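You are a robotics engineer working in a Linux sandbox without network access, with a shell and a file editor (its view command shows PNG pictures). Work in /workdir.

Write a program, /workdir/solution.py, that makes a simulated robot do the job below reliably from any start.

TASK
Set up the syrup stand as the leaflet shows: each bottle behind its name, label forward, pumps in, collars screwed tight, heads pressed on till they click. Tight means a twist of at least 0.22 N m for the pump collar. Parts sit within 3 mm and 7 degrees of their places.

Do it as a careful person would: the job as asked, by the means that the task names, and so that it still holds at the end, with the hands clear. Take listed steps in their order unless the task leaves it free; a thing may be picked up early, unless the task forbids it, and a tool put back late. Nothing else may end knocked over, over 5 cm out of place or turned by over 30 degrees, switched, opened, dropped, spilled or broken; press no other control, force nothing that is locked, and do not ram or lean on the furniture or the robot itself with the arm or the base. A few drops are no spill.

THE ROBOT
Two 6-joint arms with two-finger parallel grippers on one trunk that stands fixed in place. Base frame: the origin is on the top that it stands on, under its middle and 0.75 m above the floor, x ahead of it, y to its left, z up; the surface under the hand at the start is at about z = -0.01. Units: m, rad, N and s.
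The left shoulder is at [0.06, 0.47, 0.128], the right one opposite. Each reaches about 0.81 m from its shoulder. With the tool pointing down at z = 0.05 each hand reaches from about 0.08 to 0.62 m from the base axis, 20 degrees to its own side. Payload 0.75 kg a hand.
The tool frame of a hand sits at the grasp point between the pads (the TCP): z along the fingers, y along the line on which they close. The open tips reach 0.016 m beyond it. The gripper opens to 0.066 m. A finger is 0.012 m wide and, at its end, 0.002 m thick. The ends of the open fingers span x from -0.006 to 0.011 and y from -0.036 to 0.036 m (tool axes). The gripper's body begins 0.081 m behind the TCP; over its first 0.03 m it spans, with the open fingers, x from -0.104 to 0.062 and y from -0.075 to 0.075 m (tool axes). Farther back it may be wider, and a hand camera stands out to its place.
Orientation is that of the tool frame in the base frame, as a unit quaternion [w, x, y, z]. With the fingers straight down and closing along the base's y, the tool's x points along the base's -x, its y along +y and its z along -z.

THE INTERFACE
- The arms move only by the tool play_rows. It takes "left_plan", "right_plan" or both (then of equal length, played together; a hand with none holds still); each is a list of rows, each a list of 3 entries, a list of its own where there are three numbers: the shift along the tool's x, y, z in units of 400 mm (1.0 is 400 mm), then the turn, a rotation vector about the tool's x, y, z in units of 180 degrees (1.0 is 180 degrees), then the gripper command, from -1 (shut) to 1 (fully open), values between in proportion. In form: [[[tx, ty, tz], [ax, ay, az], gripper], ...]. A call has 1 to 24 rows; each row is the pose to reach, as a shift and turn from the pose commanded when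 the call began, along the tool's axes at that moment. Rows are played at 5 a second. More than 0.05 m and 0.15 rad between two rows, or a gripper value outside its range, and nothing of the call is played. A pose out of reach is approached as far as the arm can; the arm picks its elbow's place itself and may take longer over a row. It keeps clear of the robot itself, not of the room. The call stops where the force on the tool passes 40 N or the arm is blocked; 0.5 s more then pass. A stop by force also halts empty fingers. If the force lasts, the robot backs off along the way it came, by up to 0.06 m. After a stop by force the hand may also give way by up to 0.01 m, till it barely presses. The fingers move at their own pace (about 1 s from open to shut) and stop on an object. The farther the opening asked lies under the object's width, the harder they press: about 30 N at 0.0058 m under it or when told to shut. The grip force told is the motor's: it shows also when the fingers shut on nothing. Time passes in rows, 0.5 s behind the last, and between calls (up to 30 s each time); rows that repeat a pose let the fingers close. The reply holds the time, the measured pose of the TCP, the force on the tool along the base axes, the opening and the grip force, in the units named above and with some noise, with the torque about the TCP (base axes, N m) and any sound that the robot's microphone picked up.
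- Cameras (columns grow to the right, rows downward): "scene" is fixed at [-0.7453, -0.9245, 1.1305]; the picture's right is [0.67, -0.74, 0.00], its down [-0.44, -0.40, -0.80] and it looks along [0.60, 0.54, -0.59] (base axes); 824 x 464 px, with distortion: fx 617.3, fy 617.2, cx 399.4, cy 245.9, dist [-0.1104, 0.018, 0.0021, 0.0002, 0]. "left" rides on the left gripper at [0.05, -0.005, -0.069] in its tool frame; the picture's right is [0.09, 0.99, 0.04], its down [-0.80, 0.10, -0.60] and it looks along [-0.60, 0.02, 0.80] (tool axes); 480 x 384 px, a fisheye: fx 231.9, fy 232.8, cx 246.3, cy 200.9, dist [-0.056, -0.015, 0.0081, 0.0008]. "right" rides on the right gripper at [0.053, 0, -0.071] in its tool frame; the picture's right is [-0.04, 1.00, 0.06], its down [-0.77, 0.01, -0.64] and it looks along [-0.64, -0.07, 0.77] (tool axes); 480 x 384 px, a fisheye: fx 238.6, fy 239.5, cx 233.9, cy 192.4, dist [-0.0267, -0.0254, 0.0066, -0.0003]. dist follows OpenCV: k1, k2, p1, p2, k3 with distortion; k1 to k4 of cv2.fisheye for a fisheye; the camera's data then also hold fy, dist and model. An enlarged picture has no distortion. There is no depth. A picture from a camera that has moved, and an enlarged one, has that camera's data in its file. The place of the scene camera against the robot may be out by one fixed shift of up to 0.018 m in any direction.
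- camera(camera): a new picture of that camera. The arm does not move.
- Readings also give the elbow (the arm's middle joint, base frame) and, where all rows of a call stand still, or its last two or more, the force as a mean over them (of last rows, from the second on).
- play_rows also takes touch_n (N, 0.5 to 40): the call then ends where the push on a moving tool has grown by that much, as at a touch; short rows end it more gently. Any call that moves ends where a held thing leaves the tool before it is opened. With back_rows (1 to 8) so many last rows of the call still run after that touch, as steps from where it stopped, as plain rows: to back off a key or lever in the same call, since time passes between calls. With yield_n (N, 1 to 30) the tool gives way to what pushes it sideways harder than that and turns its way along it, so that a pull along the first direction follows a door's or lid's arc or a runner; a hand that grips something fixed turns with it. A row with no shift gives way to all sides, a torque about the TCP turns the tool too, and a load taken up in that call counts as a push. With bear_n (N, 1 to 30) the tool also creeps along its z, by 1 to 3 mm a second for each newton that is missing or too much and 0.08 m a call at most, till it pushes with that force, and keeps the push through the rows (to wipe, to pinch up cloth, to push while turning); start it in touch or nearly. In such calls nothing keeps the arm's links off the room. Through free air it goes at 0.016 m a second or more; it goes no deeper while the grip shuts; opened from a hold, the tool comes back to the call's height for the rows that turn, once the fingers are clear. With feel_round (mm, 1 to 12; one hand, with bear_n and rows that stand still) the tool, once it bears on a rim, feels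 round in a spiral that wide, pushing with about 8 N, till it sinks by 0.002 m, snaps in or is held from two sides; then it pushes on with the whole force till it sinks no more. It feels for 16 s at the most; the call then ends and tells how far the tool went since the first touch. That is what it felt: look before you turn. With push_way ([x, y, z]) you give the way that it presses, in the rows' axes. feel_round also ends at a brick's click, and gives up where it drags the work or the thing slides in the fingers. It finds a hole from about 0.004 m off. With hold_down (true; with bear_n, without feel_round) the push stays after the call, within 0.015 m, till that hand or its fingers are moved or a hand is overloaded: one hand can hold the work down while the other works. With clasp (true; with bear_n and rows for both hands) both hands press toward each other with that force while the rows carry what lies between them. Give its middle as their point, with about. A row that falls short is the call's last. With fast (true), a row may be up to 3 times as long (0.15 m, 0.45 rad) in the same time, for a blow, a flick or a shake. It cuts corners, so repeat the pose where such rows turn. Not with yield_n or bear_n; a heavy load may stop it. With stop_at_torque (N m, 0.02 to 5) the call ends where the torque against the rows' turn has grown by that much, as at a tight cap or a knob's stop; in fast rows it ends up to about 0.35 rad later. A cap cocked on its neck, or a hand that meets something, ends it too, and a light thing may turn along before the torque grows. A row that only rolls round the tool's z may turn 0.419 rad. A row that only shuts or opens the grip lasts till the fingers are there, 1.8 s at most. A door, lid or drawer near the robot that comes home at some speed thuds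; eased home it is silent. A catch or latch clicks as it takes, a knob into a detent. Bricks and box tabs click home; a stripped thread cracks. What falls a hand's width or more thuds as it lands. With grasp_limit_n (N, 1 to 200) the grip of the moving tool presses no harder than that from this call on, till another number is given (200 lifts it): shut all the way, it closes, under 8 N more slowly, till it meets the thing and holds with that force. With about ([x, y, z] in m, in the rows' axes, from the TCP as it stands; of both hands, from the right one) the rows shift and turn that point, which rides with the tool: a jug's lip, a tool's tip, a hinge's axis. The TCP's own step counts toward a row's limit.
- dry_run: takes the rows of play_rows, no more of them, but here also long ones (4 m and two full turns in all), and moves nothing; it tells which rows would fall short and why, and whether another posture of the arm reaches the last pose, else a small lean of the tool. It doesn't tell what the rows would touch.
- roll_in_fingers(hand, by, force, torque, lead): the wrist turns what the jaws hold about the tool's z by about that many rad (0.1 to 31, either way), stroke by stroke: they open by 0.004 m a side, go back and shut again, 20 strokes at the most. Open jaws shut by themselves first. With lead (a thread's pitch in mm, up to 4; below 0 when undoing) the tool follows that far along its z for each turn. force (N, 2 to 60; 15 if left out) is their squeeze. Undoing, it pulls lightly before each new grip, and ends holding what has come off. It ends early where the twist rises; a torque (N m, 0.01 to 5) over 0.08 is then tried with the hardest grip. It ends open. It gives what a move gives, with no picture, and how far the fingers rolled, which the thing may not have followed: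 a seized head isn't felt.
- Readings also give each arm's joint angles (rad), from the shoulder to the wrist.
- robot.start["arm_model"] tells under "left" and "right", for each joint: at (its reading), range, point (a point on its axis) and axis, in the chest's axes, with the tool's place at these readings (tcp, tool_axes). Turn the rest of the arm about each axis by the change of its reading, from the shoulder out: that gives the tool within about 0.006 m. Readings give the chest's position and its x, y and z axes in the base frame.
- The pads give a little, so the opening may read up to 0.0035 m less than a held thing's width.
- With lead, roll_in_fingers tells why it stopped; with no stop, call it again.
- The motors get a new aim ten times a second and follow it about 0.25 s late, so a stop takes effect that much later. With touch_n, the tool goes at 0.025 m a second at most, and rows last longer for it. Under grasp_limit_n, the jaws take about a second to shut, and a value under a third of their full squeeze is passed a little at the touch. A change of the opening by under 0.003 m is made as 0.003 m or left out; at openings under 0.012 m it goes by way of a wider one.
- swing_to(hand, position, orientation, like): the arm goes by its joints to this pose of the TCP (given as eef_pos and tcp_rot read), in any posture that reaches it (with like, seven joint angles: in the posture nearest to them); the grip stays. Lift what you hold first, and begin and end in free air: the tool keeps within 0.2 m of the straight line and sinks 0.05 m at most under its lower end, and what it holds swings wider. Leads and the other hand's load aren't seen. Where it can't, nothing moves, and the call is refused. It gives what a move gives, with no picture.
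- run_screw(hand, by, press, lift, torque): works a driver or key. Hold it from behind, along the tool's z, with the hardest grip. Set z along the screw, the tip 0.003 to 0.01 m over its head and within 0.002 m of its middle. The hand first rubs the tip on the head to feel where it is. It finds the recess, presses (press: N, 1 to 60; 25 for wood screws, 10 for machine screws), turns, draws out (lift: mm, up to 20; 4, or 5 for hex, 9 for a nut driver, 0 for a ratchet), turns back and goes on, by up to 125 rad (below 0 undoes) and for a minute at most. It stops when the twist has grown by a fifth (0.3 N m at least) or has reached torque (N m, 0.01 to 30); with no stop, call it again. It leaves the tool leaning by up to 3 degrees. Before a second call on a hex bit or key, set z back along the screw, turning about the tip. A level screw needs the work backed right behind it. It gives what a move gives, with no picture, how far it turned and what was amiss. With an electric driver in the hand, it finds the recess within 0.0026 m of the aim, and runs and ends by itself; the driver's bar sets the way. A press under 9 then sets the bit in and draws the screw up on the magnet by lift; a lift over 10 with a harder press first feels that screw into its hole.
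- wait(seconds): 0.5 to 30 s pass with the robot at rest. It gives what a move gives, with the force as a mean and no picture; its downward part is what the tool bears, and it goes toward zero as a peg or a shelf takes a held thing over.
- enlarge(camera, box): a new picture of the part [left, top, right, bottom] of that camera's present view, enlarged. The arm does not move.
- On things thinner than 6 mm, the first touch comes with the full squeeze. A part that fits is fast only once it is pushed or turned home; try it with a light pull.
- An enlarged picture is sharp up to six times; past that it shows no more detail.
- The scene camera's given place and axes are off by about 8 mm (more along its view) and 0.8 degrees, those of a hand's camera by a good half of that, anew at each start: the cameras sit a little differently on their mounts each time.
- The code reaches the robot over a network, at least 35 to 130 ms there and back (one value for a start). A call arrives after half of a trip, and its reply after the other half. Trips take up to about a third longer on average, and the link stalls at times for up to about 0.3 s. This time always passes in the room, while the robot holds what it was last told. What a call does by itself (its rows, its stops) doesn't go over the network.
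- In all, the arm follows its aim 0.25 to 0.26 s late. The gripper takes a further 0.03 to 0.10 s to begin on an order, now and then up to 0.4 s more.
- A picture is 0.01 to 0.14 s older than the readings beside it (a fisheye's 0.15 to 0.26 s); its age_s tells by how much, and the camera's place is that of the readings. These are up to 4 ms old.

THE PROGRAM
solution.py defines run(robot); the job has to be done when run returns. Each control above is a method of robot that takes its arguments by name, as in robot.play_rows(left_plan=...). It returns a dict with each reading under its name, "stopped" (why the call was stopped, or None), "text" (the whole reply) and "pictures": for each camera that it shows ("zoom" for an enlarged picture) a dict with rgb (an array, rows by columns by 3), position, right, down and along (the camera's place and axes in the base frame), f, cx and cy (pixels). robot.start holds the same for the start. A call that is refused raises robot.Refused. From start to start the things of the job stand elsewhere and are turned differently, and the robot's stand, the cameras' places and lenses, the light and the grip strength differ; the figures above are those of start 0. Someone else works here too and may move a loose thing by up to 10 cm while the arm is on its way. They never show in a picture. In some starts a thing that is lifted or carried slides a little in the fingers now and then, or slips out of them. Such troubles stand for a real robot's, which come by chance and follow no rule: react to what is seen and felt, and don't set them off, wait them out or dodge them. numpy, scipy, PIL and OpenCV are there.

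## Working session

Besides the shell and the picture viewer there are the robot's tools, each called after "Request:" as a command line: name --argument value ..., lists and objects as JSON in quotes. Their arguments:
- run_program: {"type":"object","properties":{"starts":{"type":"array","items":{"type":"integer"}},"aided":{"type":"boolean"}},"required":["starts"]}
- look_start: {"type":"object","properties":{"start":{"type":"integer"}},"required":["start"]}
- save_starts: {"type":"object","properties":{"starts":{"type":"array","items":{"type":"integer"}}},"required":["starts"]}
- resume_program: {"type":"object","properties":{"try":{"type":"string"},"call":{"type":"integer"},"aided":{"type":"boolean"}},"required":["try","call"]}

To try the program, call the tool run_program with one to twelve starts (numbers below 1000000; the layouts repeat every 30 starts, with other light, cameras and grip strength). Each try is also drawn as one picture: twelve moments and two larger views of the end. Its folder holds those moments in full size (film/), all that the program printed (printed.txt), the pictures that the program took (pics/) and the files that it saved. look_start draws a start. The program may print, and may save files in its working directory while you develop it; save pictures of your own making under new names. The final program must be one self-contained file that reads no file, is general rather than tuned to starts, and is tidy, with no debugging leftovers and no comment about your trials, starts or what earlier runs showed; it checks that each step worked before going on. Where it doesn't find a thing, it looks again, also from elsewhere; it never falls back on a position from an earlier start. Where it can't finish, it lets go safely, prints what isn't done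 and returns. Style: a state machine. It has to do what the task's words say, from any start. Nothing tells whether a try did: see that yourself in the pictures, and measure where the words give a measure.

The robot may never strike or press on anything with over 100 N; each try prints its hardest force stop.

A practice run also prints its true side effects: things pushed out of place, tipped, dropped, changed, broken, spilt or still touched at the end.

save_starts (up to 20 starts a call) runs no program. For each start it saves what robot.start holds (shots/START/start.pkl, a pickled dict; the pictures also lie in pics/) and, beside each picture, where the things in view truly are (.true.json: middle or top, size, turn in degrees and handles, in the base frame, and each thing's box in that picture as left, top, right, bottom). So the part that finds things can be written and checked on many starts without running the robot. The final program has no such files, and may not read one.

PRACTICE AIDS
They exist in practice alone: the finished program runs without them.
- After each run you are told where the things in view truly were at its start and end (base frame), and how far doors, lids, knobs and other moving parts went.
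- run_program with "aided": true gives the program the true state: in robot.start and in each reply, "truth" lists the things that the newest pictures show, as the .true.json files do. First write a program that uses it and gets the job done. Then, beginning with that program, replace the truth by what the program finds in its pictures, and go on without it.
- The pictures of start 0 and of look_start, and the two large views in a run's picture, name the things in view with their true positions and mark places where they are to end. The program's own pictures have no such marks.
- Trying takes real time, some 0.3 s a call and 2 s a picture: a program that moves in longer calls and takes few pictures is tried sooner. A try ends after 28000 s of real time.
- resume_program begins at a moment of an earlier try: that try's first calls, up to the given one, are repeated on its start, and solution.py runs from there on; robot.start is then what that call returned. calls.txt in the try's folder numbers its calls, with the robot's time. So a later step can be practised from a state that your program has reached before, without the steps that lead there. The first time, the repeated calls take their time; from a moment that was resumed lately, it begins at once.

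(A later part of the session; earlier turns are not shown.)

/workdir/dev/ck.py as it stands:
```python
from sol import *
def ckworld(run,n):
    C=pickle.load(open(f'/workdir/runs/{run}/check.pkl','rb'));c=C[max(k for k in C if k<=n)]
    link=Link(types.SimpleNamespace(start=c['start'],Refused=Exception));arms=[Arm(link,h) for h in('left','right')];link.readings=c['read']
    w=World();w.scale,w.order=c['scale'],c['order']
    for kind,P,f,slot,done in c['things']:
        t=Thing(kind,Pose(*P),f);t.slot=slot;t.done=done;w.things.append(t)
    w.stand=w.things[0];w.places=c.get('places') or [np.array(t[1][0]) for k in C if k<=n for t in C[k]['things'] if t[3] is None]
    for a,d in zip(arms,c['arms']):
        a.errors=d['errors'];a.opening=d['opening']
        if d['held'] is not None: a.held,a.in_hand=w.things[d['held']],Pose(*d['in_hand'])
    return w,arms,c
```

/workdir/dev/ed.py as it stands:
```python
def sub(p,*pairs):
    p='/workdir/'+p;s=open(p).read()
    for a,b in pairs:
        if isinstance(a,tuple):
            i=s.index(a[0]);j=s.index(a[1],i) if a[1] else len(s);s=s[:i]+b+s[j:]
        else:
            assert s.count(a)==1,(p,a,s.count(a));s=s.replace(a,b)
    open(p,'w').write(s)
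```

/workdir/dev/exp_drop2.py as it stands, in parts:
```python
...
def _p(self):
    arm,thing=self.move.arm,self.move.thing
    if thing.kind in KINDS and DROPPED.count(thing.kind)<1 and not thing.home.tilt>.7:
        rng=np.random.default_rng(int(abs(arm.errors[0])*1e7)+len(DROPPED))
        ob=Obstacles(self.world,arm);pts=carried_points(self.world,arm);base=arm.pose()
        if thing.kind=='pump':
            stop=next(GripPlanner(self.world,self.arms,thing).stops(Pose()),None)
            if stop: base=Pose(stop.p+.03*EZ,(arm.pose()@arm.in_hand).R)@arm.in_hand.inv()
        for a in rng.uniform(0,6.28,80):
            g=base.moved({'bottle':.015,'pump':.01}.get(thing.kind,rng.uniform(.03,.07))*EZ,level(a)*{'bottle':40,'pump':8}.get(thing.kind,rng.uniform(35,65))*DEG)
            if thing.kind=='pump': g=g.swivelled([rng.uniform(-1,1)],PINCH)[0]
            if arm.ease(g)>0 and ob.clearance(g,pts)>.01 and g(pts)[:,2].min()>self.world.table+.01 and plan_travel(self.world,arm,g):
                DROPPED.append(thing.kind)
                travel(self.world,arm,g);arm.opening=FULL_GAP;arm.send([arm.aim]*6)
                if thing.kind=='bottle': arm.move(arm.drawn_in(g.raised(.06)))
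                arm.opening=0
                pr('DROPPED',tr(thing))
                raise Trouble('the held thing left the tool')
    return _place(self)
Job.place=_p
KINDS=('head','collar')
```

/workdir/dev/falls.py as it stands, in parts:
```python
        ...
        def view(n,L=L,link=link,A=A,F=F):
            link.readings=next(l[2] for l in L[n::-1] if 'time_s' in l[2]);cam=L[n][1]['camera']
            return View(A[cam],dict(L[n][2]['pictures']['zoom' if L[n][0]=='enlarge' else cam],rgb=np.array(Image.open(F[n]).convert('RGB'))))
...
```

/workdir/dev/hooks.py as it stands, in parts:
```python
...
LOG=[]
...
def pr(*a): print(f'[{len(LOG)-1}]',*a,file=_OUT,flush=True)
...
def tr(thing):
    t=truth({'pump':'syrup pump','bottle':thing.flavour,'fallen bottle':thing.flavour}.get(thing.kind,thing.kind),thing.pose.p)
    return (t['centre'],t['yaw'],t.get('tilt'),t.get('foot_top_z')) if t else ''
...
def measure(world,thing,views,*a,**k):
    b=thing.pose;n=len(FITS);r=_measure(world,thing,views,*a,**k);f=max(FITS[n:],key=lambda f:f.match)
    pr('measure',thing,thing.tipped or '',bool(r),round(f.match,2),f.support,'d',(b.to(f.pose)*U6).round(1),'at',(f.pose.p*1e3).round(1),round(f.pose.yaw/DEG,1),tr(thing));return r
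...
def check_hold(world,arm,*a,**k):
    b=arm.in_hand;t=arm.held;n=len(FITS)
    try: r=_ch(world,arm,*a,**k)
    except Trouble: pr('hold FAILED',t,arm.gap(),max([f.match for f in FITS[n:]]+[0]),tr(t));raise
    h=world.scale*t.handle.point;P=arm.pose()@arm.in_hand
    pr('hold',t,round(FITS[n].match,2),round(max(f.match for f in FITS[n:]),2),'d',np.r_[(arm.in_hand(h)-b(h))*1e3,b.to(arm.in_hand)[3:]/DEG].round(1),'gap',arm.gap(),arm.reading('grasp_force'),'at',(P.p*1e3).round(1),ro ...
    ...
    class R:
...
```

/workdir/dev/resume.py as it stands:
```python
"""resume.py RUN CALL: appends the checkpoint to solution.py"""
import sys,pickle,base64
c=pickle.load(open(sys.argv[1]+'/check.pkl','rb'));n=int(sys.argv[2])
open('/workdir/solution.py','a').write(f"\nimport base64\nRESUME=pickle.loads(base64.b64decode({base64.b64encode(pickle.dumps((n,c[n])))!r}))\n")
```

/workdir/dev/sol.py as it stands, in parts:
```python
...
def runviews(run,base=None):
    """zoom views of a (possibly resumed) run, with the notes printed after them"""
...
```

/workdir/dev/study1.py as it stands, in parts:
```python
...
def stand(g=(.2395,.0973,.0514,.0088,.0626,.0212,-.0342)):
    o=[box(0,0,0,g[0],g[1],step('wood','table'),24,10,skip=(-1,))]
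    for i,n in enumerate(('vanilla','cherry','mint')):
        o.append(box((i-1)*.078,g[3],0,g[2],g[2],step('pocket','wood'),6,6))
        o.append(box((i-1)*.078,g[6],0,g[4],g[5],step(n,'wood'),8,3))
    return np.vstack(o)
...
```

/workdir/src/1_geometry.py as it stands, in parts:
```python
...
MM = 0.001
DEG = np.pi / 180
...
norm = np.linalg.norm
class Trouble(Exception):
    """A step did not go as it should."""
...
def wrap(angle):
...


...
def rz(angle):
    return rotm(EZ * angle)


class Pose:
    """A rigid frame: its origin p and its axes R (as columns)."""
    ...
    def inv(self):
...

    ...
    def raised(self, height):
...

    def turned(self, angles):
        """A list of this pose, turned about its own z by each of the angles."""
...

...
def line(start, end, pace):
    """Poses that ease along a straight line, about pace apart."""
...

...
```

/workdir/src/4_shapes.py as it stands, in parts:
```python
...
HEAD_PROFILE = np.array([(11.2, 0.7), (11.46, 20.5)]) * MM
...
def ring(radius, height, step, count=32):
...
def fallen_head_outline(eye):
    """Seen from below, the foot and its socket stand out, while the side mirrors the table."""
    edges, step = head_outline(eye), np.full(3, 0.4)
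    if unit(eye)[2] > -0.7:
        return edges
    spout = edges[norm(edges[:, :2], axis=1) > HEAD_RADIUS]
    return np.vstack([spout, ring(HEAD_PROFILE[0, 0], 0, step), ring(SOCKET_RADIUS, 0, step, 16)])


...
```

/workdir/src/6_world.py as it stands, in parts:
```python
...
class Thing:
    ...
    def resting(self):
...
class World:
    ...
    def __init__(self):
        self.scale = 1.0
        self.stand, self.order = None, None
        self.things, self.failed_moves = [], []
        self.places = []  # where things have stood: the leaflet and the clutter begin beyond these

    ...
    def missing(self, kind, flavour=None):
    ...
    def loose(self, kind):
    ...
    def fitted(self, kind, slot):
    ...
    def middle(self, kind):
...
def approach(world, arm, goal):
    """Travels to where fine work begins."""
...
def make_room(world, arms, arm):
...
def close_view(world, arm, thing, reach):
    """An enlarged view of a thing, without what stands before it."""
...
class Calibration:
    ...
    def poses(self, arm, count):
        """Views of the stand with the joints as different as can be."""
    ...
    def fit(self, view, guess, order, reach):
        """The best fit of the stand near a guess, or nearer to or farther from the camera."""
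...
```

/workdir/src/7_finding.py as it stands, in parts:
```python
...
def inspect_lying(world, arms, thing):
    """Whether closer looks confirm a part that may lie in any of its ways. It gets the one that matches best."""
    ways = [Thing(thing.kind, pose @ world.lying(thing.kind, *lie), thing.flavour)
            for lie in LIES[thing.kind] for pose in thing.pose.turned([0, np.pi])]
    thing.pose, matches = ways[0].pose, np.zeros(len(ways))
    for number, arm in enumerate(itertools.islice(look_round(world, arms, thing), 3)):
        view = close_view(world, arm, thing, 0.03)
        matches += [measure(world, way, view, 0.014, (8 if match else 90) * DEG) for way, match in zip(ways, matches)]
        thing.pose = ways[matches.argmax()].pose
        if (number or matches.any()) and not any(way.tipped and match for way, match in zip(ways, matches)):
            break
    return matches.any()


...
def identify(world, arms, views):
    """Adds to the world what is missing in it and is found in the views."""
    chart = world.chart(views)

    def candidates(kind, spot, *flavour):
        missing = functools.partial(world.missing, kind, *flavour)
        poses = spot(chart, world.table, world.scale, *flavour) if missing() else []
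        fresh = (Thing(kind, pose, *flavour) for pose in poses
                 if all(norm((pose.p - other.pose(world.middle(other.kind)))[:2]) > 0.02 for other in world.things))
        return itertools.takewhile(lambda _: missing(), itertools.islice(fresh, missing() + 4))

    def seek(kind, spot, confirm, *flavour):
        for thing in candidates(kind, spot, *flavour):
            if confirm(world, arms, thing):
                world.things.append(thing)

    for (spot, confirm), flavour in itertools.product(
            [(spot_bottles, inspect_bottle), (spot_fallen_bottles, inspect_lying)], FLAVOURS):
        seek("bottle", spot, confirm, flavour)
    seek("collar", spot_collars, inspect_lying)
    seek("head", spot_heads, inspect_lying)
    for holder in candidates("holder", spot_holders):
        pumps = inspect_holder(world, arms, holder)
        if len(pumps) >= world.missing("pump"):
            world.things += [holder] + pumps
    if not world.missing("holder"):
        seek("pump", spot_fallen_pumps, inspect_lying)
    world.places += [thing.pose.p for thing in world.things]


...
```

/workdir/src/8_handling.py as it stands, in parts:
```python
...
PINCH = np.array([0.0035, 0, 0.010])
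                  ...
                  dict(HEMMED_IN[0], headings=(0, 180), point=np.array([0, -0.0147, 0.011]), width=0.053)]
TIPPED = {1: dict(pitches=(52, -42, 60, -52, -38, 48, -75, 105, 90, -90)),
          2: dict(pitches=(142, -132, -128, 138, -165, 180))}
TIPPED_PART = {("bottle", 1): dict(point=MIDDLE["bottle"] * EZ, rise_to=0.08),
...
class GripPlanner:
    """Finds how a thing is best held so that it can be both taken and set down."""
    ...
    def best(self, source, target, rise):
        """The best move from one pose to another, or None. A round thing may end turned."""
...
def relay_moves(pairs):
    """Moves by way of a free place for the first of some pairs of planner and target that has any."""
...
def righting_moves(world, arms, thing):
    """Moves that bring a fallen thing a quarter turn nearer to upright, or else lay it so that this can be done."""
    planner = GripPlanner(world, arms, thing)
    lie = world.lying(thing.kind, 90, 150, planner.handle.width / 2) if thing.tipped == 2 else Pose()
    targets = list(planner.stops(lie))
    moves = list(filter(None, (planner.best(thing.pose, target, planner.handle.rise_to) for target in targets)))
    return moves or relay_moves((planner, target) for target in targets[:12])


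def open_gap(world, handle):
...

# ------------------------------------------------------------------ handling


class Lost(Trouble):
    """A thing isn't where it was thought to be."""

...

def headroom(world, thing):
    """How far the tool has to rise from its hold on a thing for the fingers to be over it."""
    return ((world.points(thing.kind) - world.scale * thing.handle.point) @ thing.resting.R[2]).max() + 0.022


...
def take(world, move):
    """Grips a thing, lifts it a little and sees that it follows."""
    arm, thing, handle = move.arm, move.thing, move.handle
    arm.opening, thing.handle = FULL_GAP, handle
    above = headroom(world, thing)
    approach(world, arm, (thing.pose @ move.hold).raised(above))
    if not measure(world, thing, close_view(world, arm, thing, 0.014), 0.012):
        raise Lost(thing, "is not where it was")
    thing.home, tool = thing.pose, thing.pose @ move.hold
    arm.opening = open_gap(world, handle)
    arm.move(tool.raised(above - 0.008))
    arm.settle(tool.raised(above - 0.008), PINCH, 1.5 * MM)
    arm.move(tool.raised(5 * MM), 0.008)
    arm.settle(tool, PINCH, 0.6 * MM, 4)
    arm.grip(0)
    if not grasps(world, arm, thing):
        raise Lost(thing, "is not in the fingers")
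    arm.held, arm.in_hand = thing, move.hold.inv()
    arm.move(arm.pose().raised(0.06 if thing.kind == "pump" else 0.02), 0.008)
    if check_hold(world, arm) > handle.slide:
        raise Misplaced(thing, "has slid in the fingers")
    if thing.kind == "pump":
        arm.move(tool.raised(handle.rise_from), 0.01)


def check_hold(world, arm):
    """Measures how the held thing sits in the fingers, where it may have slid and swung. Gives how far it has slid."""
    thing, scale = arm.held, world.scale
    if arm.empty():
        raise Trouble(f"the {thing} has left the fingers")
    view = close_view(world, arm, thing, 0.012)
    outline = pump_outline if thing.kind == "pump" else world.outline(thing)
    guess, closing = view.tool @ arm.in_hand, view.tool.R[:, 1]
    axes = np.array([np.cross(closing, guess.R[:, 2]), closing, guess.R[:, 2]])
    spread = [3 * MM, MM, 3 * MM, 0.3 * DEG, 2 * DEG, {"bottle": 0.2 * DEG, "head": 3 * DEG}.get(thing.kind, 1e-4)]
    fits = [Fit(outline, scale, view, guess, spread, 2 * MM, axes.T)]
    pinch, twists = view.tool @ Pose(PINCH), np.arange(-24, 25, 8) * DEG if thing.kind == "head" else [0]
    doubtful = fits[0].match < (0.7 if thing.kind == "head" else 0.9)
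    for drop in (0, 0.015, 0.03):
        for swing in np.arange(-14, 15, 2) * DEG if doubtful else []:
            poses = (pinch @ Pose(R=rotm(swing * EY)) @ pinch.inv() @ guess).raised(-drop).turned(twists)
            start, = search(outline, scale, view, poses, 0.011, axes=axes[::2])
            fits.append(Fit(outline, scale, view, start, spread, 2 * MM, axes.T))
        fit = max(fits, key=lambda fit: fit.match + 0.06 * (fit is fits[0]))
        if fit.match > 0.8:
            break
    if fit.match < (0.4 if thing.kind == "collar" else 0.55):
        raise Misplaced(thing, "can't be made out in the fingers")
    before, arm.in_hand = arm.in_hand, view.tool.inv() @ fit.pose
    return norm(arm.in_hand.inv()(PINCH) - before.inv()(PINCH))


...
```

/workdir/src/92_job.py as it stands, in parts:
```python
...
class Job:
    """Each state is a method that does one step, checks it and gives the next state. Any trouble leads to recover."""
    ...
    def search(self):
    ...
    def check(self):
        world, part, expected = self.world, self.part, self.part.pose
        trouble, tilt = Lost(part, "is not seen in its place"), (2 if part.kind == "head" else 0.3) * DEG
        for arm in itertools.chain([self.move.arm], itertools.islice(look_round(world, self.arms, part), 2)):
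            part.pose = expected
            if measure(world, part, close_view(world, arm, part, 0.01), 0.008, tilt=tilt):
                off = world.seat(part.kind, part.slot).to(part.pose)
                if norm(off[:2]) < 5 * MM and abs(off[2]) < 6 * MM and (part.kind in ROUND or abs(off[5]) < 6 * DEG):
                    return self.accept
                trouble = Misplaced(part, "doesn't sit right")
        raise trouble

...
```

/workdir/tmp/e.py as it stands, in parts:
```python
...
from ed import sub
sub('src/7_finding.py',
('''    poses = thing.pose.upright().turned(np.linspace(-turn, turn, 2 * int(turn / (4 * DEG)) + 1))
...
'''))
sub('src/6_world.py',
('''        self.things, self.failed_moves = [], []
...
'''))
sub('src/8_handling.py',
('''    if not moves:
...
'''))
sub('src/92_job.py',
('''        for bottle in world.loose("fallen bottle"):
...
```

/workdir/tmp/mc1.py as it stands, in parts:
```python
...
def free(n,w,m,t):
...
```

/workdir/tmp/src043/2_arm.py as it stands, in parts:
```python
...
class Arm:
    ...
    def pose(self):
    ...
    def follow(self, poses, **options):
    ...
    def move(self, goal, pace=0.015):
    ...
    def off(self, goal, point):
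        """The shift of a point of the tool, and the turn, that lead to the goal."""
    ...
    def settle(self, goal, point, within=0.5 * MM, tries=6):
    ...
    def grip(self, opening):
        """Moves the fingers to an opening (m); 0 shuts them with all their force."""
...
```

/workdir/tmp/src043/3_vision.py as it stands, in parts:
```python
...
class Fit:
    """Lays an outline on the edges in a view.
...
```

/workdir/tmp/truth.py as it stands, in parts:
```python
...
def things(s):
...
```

View /workdir/tmp/a.png

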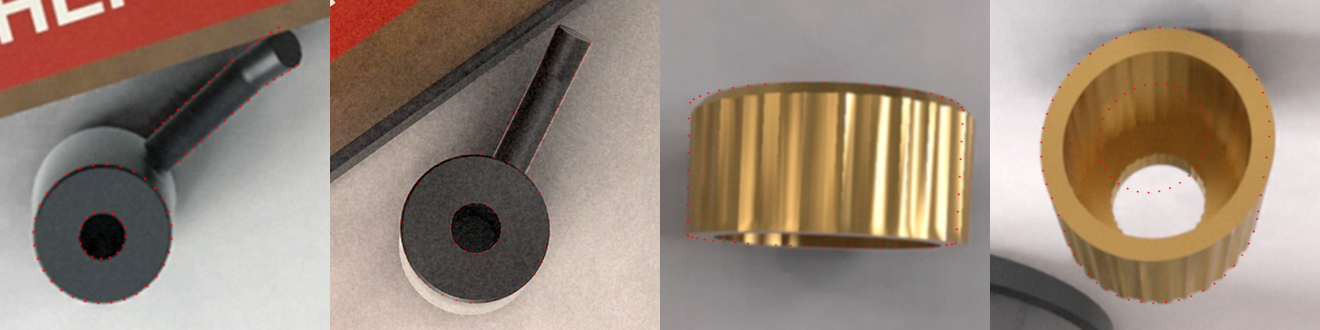

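```bash
cd /workdir && python3 - <<'E'
import sys; sys.path.insert(0,'dev')
from ed import sub
sub('src/4_shapes.py',("ring(HEAD_PROFILE[0, 0], 0, step)","ring(HEAD_PROFILE[1, 0], 0, step)"))
sub('src/7_finding.py',
("thing.pose.turned([0, np.pi])]","thing.pose.turned(np.arange(4) * np.pi / 2)]"),
("(8 if match else 90) * DEG","(8 if match else 48) * DEG"),
(("""        fresh = (Thing(""","""    for (spot, confirm), flavour"""),
"""        poses.sort(key=lambda pose: sum(norm(pose.p - place) < 0.012 for place in world.false_leads[spot]))
        fresh = (Thing(kind, pose, *flavour) for pose in poses
                 if all(norm((pose.p - other.pose(world.middle(other.kind)))[:2]) > 0.02 for other in world.things))
        return itertools.takewhile(lambda _: missing(), itertools.islice(fresh, missing() + 4))

    def seek(kind, spot, confirm, *flavour):
        for thing in candidates(kind, spot, *flavour):
            if confirm(world, arms, thing):
                world.things.append(thing)
            else:
                world.false_leads[spot].append(thing.home.p)

"""))
sub('src/6_world.py',
("""        self.places = []  #""","""        self.false_leads = collections.defaultdict(list)  # for each way of spotting, where it has been wrong
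        self.places = []  #"""))
sub('src/8_handling.py',
(("""    fits = [Fit(outline, scale, view, guess, spread, 2 * MM, axes.T)]""","""    doubtful ="""),
"""    pinch, twists = view.tool @ Pose(PINCH), HEAD_TWISTS if thing.kind == "head" else [0]
    fits = [Fit(outline, scale, view, pose, spread, 2 * MM, axes.T) for pose in guess.turned(twists)]
"""),
("""    doubtful = fits[0].match < (0.7""","""    doubtful = max(fit.match for fit in fits) < (0.7"""),
("""def headroom(""","""def headroom("""),
("""# ------------------------------------------------------------------ handling

""","""# ------------------------------------------------------------------ handling

HEAD_TWISTS = np.array(sorted(range(-24, 25, 6), key=abs)) * DEG

"""),
("""TIPPED = {1: dict(pitches=(52, -42, 60, -52, -38, 48, -75, 105, 90, -90)),
          2: dict(pitches=(142, -132, -128, 138, -165, 180))}""","""TIPPED = {1: dict(pitches=(52, -42, 60, -52, -38, 48, -75, 105, 90, -90), slide=0.01),
          2: dict(pitches=(142, -132, -128, 138, -165, 180), slide=0.01)}"""),
("""    return moves or relay_moves((planner, target) for target in targets[:12])""",
"""    if any(move.merit > 0.1 for move in moves):
        return moves
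    return moves + relay_moves((planner, target) for target in targets[:12])"""))
E
cat tmp/hz2.py | head -40; ls runs | awk -F_ '{print $1}' | uniq -c | tail -12 | tr '\n' ' '
```

```text
import sys,re; sys.path.insert(0,'dev')
from ck import *
import sol,multiprocessing as mp
def both(eye):
    collar = fitted_collar_outline(eye - COLLAR_SEAT * EZ)
    collar[:, 2] += COLLAR_SEAT
    return np.vstack([pump_outline(eye, lowest=COLLAR_SEAT + COLLAR_HEIGHT + THREAD_LENGTH), collar])
def one(f):
    run=f.split('/')[1];L=open(f).read().split('\n');out=[];V=None
    for i,l in enumerate(L):
        if '] hold head' in l and '] measure pump True' in L[i-1] and ' lower ' in L[i+1]:
            def z(s): return np.array(re.search(r' at \[(.*?)\]',s)[1].split(),float),eval(s[s.rindex('(['):])
            (h,th),(p,tp)=z(l),z(L[i-1]);n=int(L[i-1][1:L[i-1].index(']')])
            V=V or runviews('runs/'+run)[0];v=V[n];r=[]
            for new in (0,1):
                w,arms,c=ckworld(run,n);pump=min((t for t in w.things if t.kind=='pump'),key=lambda t:norm(t.pose.p[:2]-p[:2]/1e3))
                arm=next(a for a in arms if a.held)
                for b in w.bodies('head',MM): v.hide((v.tool@arm.in_hand)(b))
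                if new: w.outline=lambda t:both
                F=[];o=sol.Fit.__init__
                def g(s,*a,**k): o(s,*a,**k);F.append(s.match)
                sol.Fit.__init__=g;ok=measure(w,pump,v,.01,tilt=DEG);sol.Fit.__init__=o
                tip=pump.pose(w.scale*PUMP_HEIGHT*EZ)*1e3
                eh=h-np.r_[np.array(th[0][:2])*1e3-14.5*w.scale*level((th[1]-90)*DEG)[:2],th[3][0]*1e3]
                r+=[*(eh-(tip-np.r_[np.array(tp[0][:2])*1e3,tp[3][1]*1e3])),max(F)*ok]
            out.append(r+[int(run.split("start")[1]),n,w.scale,tp[3][1]-tp[3][0],norm(v.camera.p-tip/1e3),*((V[n+2].tool.to(v.tool))*U6)[:3]])
    return out
with mp.Pool(6) as P: R=np.array(sum(P.map(one,sorted(glob.glob('runs/03[356]_*/out.txt'))),[]))
for name,d in (('old',R[:,:4]),('new',R[:,4:8])):
    print(name,len(d),'mean',d.mean(0),'std',d.std(0),'z',np.percentile(d[:,2],[0,5,50,95,100]),'lat',np.percentile(norm(d[:,:2],axis=1),[50,90,97,100]),'match',np.percentile(d[:,3],[0,5,50]))
o=np.argsort(R[:,2]);print(R[np.r_[o[:9],o[-5:]]])
print(np.corrcoef(R[:,2],R[:,12])[0,1],np.corrcoef(R[:,2],R[:,10]/R[:,11])[0,1])
print('within-run std',np.sqrt(np.mean([R[R[:,8]==s,2].var(ddof=1) for s in set(R[:,8]) if (R[:,8]==s).sum()>1])))
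      6 034      12 035      12 036       6 037      12 038      12 039       1 040       6 041       1 042      12 043       9 044       6 045 
```

```bash
cd /workdir && cat > tmp/g3.py <<'E'
import sys,re; sys.path.insert(0,'dev')
from ck import *
import sol,multiprocessing as mp
def one(f):
    run=f.split('/')[1];L=open(f).read().split('\n');out=[];V=None
    for i,l in enumerate(L):
        if '] hold head' in l:
            g=re.search(r' at \[(.*?)\] (\S+) (\S+) (\(.*)',l);p=np.array(g[1].split(),float);yaw,tilt=float(g[2]),float(g[3]);t=eval(g[4]);n=int(l[1:l.index(']')])
            if tilt>20: continue
            V=V or runviews('runs/'+run)[0];v=V[n];r=[]
            for err in (0,9,-15):
                w,arms,c=ckworld(run,n);arm=v.arm;arm.empty=lambda:False;arm.held=Thing('head',Pose(p/1e3,rz((yaw+err)*DEG)));arm.in_hand=v.tool.inv()@arm.held.pose
                sol.close_view=lambda *a:v
                try: check_hold(w,arm);r.append(wrap((v.tool@arm.in_hand).yaw-yaw*DEG)/DEG)
                except Trouble: r.append(99)
            out.append(r+[wrap((t[1]-yaw)*DEG)/DEG,p[2]>100,int(run.split('start')[1]),n])
    return out
with mp.Pool(2) as P: R=np.array(sum(P.map(one,sorted(glob.glob('runs/03[56]_*/out.txt'))+['runs/045_start30/out.txt']),[]))
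for high in (0,1):
    X=R[R[:,4]==high];print(high,len(X),[(abs(X[:,k])>2.5).sum() for k in range(3)],np.percentile(abs(X[:,0]),[50,90,99]))
print(R[abs(R[:,0])>2.5])
E
timeout 570 python3 tmp/g3.py
```

```text
0 80 [np.int64(1), np.int64(8), np.int64(9)] [0.05 0.14 2.37]
1 74 [np.int64(1), np.int64(7), np.int64(8)] [0.04 0.16 2.59]
[[ -8.48  -8.43  -8.52  -8.3    0.    30.   794.  ]
 [ -7.24  -7.18  -7.29  -7.     1.    30.   799.  ]]
```

```bash
cd /workdir && cat >> src/8_handling.py <<'E'


def turn_head(world, arms, head):
    """Turns a head on its pump, as far as it goes easily, till its spout points forward."""
    forward = rz(world.stand.pose.yaw)
    move = GripPlanner(world, arms, head, head.slot).best(head.resting, Pose(head.pose.p, forward), 0.04)
    if not move:
        raise Trouble("no arm can turn the head")
    arm, above = move.arm, headroom(world, head)
    make_room(world, arms, arm)
    arm.opening = open_gap(world, move.handle)
    approach(world, arm, head.resting.raised(above) @ move.hold)
    if not measure(world, head, close_view(world, arm, head, 0.01), 0.006, 24 * DEG):
        raise Lost(head, "is not on the pump")
    tool = head.resting @ move.hold
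    arm.move(tool, 0.008)
    arm.settle(tool, PINCH)
    arm.grip(0)
    arm.follow(line(tool, Pose(head.pose.p, forward) @ move.hold, MM), learn=0, stop_at_torque=0.15)
    arm.grip(open_gap(world, move.handle))
    arm.move(arm.pose().raised(above), 0.008)
    return arm
E
cat > dev/exp_turn.py <<'E'

def _t(self):
    h=self.part;h.pose=h.pose@Pose(R=rz(-6.5*DEG))
    a=turn_head(self.world,self.arms,h);pr([(l[0],l[2].get(a.name+'_ft_torque'),l[2]['stopped']) for l in LOG[-5:]])
    measure(self.world,h,close_view(self.world,a,h,.01),.006,24*DEG);pr(tr(self.world.fitted('bottle',0)),tr(self.world.fitted('pump',0)),tr(self.world.fitted('collar',0)))
Job.press=_t
E
./mk dev/hooks.py dev/exp_turn.py && python3 dev/resume.py runs/045_start30 818
```

```text
2498 solution.py
```

Request:
resume_program --try "045_start30" --call 818 --aided true

```text
start 30: the program ran to its end; ended at 1512 s after 11 calls; force stops 0; side effects: the hand isn't clear of sy head2; picture: runs/046_start30/film.png
truly, at the start (base frame, m): vanilla syrup bottle middle [0.169, 0.133, 0.046], turned -138.0 degrees; syrup pump middle [0.334, -0.319, 0.071], turned -47.0 degrees; cherry syrup bottle middle [0.423, 0.297, 0.046], turned 12.0 degrees; syrup pump middle [0.376, -0.348, 0.071], turned 18.0 degrees; mint syrup bottle middle [0.455, 0.148, 0.046], turned -90.0 degrees; syrup pump middle [0.417, -0.377, 0.071], turned -29.0 degrees; pump collar middle [0.313, 0.175, -0.002], turned -119.0 degrees; pump head middle [0.271, -0.2, 0.0], turned 152.0 degrees; pump collar middle [0.248, 0.109, -0.002], turned -18.0 degrees; pump head middle [0.188, -0.111, 0.0], turned -100.0 degrees; pump collar middle [0.236, 0.015, -0.002], turned -126.0 degrees; pump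 head middle [0.152, -0.163, 0.0], turned -98.0 degrees; syrup stand middle [0.357, -0.042, 0.005], turned -102.0 degrees; syrup stand leaflet middle [0.562, -0.066, 0.123], turned -100.0 degrees; pump holder middle [0.376, -0.348, 0.046], turned -35.0 degrees; wooden hopper lid middle [0.377, 0.405, 0.0], turned -111.0 degrees
truly, at the end (base frame, m): vanilla syrup bottle middle [0.381, 0.03, 0.056], turned -99.0 degrees; syrup pump middle [0.381, 0.031, 0.082], turned 20.0 degrees; cherry syrup bottle middle [0.365, -0.043, 0.056], turned -105.0 degrees; syrup pump middle [0.365, -0.044, 0.082], turned 71.0 degrees; mint syrup bottle middle [0.349, -0.118, 0.056], turned -104.0 degrees; syrup pump middle [0.349, -0.118, 0.082], turned -29.0 degrees; pump collar middle [0.381, 0.03, 0.109], turned 22.0 degrees; pump head middle [0.271, -0.2, 0.0], turned 152.0 degrees; pump collar middle [0.365, -0.043, 0.109], turned 116.0 degrees; pump head middle [0.118, -0.155, 0.0], turned 23.0 degrees; pump collar middle [0.349, -0.118, 0.109], turned -76.0 degrees; pump head middle [0.367, 0.034, 0.153], turned -103.0 degrees; syrup stand middle [0.357, -0.042, 0.005], turned -102.0 degrees; syrup stand leaflet middle [0.562, -0.066, 0.123], turned -100.0 degrees; pump holder middle [0.376, -0.348, 0.046], turned -35.0 degrees; red tin middle [0.047, -0.619, 0.005], turned -81.0 degrees
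```

```bash
cd /workdir && python3 - <<'E'
import sys; sys.path.insert(0,'dev')
from ed import sub
sub('src/8_handling.py',(("\n\ndef turn_head",None),""),
("""    if not measure(world, thing, close_view(world, arm, thing, 0.014), 0.012):
        raise Lost(thing, "is not where it was")
    thing.home""","""    turn = (24 if thing.kind == "head" else 8) * DEG
    if not measure(world, thing, close_view(world, arm, thing, 0.014), 0.012, turn):
        raise Lost(thing, "is not where it was")
    thing.home"""))
sub('src/92_job.py',("abs(off[5]) < 6 * DEG","abs(off[5]) < 7 * DEG"))
E
tail -c 300 src/8_handling.py | cat -A | tail -4
cat > tmp/g4.py <<'E'
import sys,re; sys.path.insert(0,'dev')
from ck import *
import sol,multiprocessing as mp
def one(f):
    run=f.split('/')[1];L=[l for l in open(f).read().split('\n') if 'TEXT' not in l];out=[];V=None
    for i,l in enumerate(L):
        if '] measure head  True' in l.replace('head True','head  True') and '] TAKE' in L[i-1]:
            g=re.search(r' at \[(.*?)\] (\S+) (\(.*)',l);p=np.array(g[1].split(),float);yaw=float(g[2]);t=eval(g[3]);n=int(l[1:l.index(']')])
            V=V or runviews('runs/'+run)[0];v=V[n];r=[]
            for err in (0,12,-20):
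                w,arms,c=ckworld(run,n);h=min(w.loose('head'),key=lambda t:norm(t.pose.p-p/1e3));h.pose=h.pose@Pose(R=rz(err*DEG))
                m=measure(w,h,v,.012,24*DEG);r+=[wrap(h.pose.yaw-t[1]*DEG)/DEG if m else 99]
            out.append(r+[wrap((yaw-t[1])*DEG)/DEG,m,int(run.split('start')[1]),n])
    return out
with mp.Pool(2) as P: R=np.array(sum(P.map(one,sorted(glob.glob('runs/03[56]_*/out.txt'))+['runs/045_start30/out.txt']),[]))
print(len(R),[(abs(R[:,k])>2.5).sum() for k in range(4)]);print(R[abs(R[:,:3]).max(1)>2.5])
E
timeout 570 python3 tmp/g4.py
```

```text
    arm.relax()$
    arm.move(goal.raised(0.015), 0.008)$
    arm.grip(FULL_GAP)$
    return arm$
76 [np.int64(0), np.int64(0), np.int64(0), np.int64(1)]
[]
```

```bash
cd /workdir && python3 - <<'E'
import sys; sys.path.insert(0,'dev')
from ed import sub
sub('dev/exp_drop2.py',("if thing.kind in KINDS and","if thing.kind in KINDS[int(abs(self.arms[0].errors[0])*1e7)%len(KINDS)] and"),("KINDS=('head','collar')","KINDS=[('pump','head'),('bottle','collar'),('pump','collar')]"))
E
./mk dev/hooks.py dev/exp_drop2.py
```

```text
2495 solution.py
```

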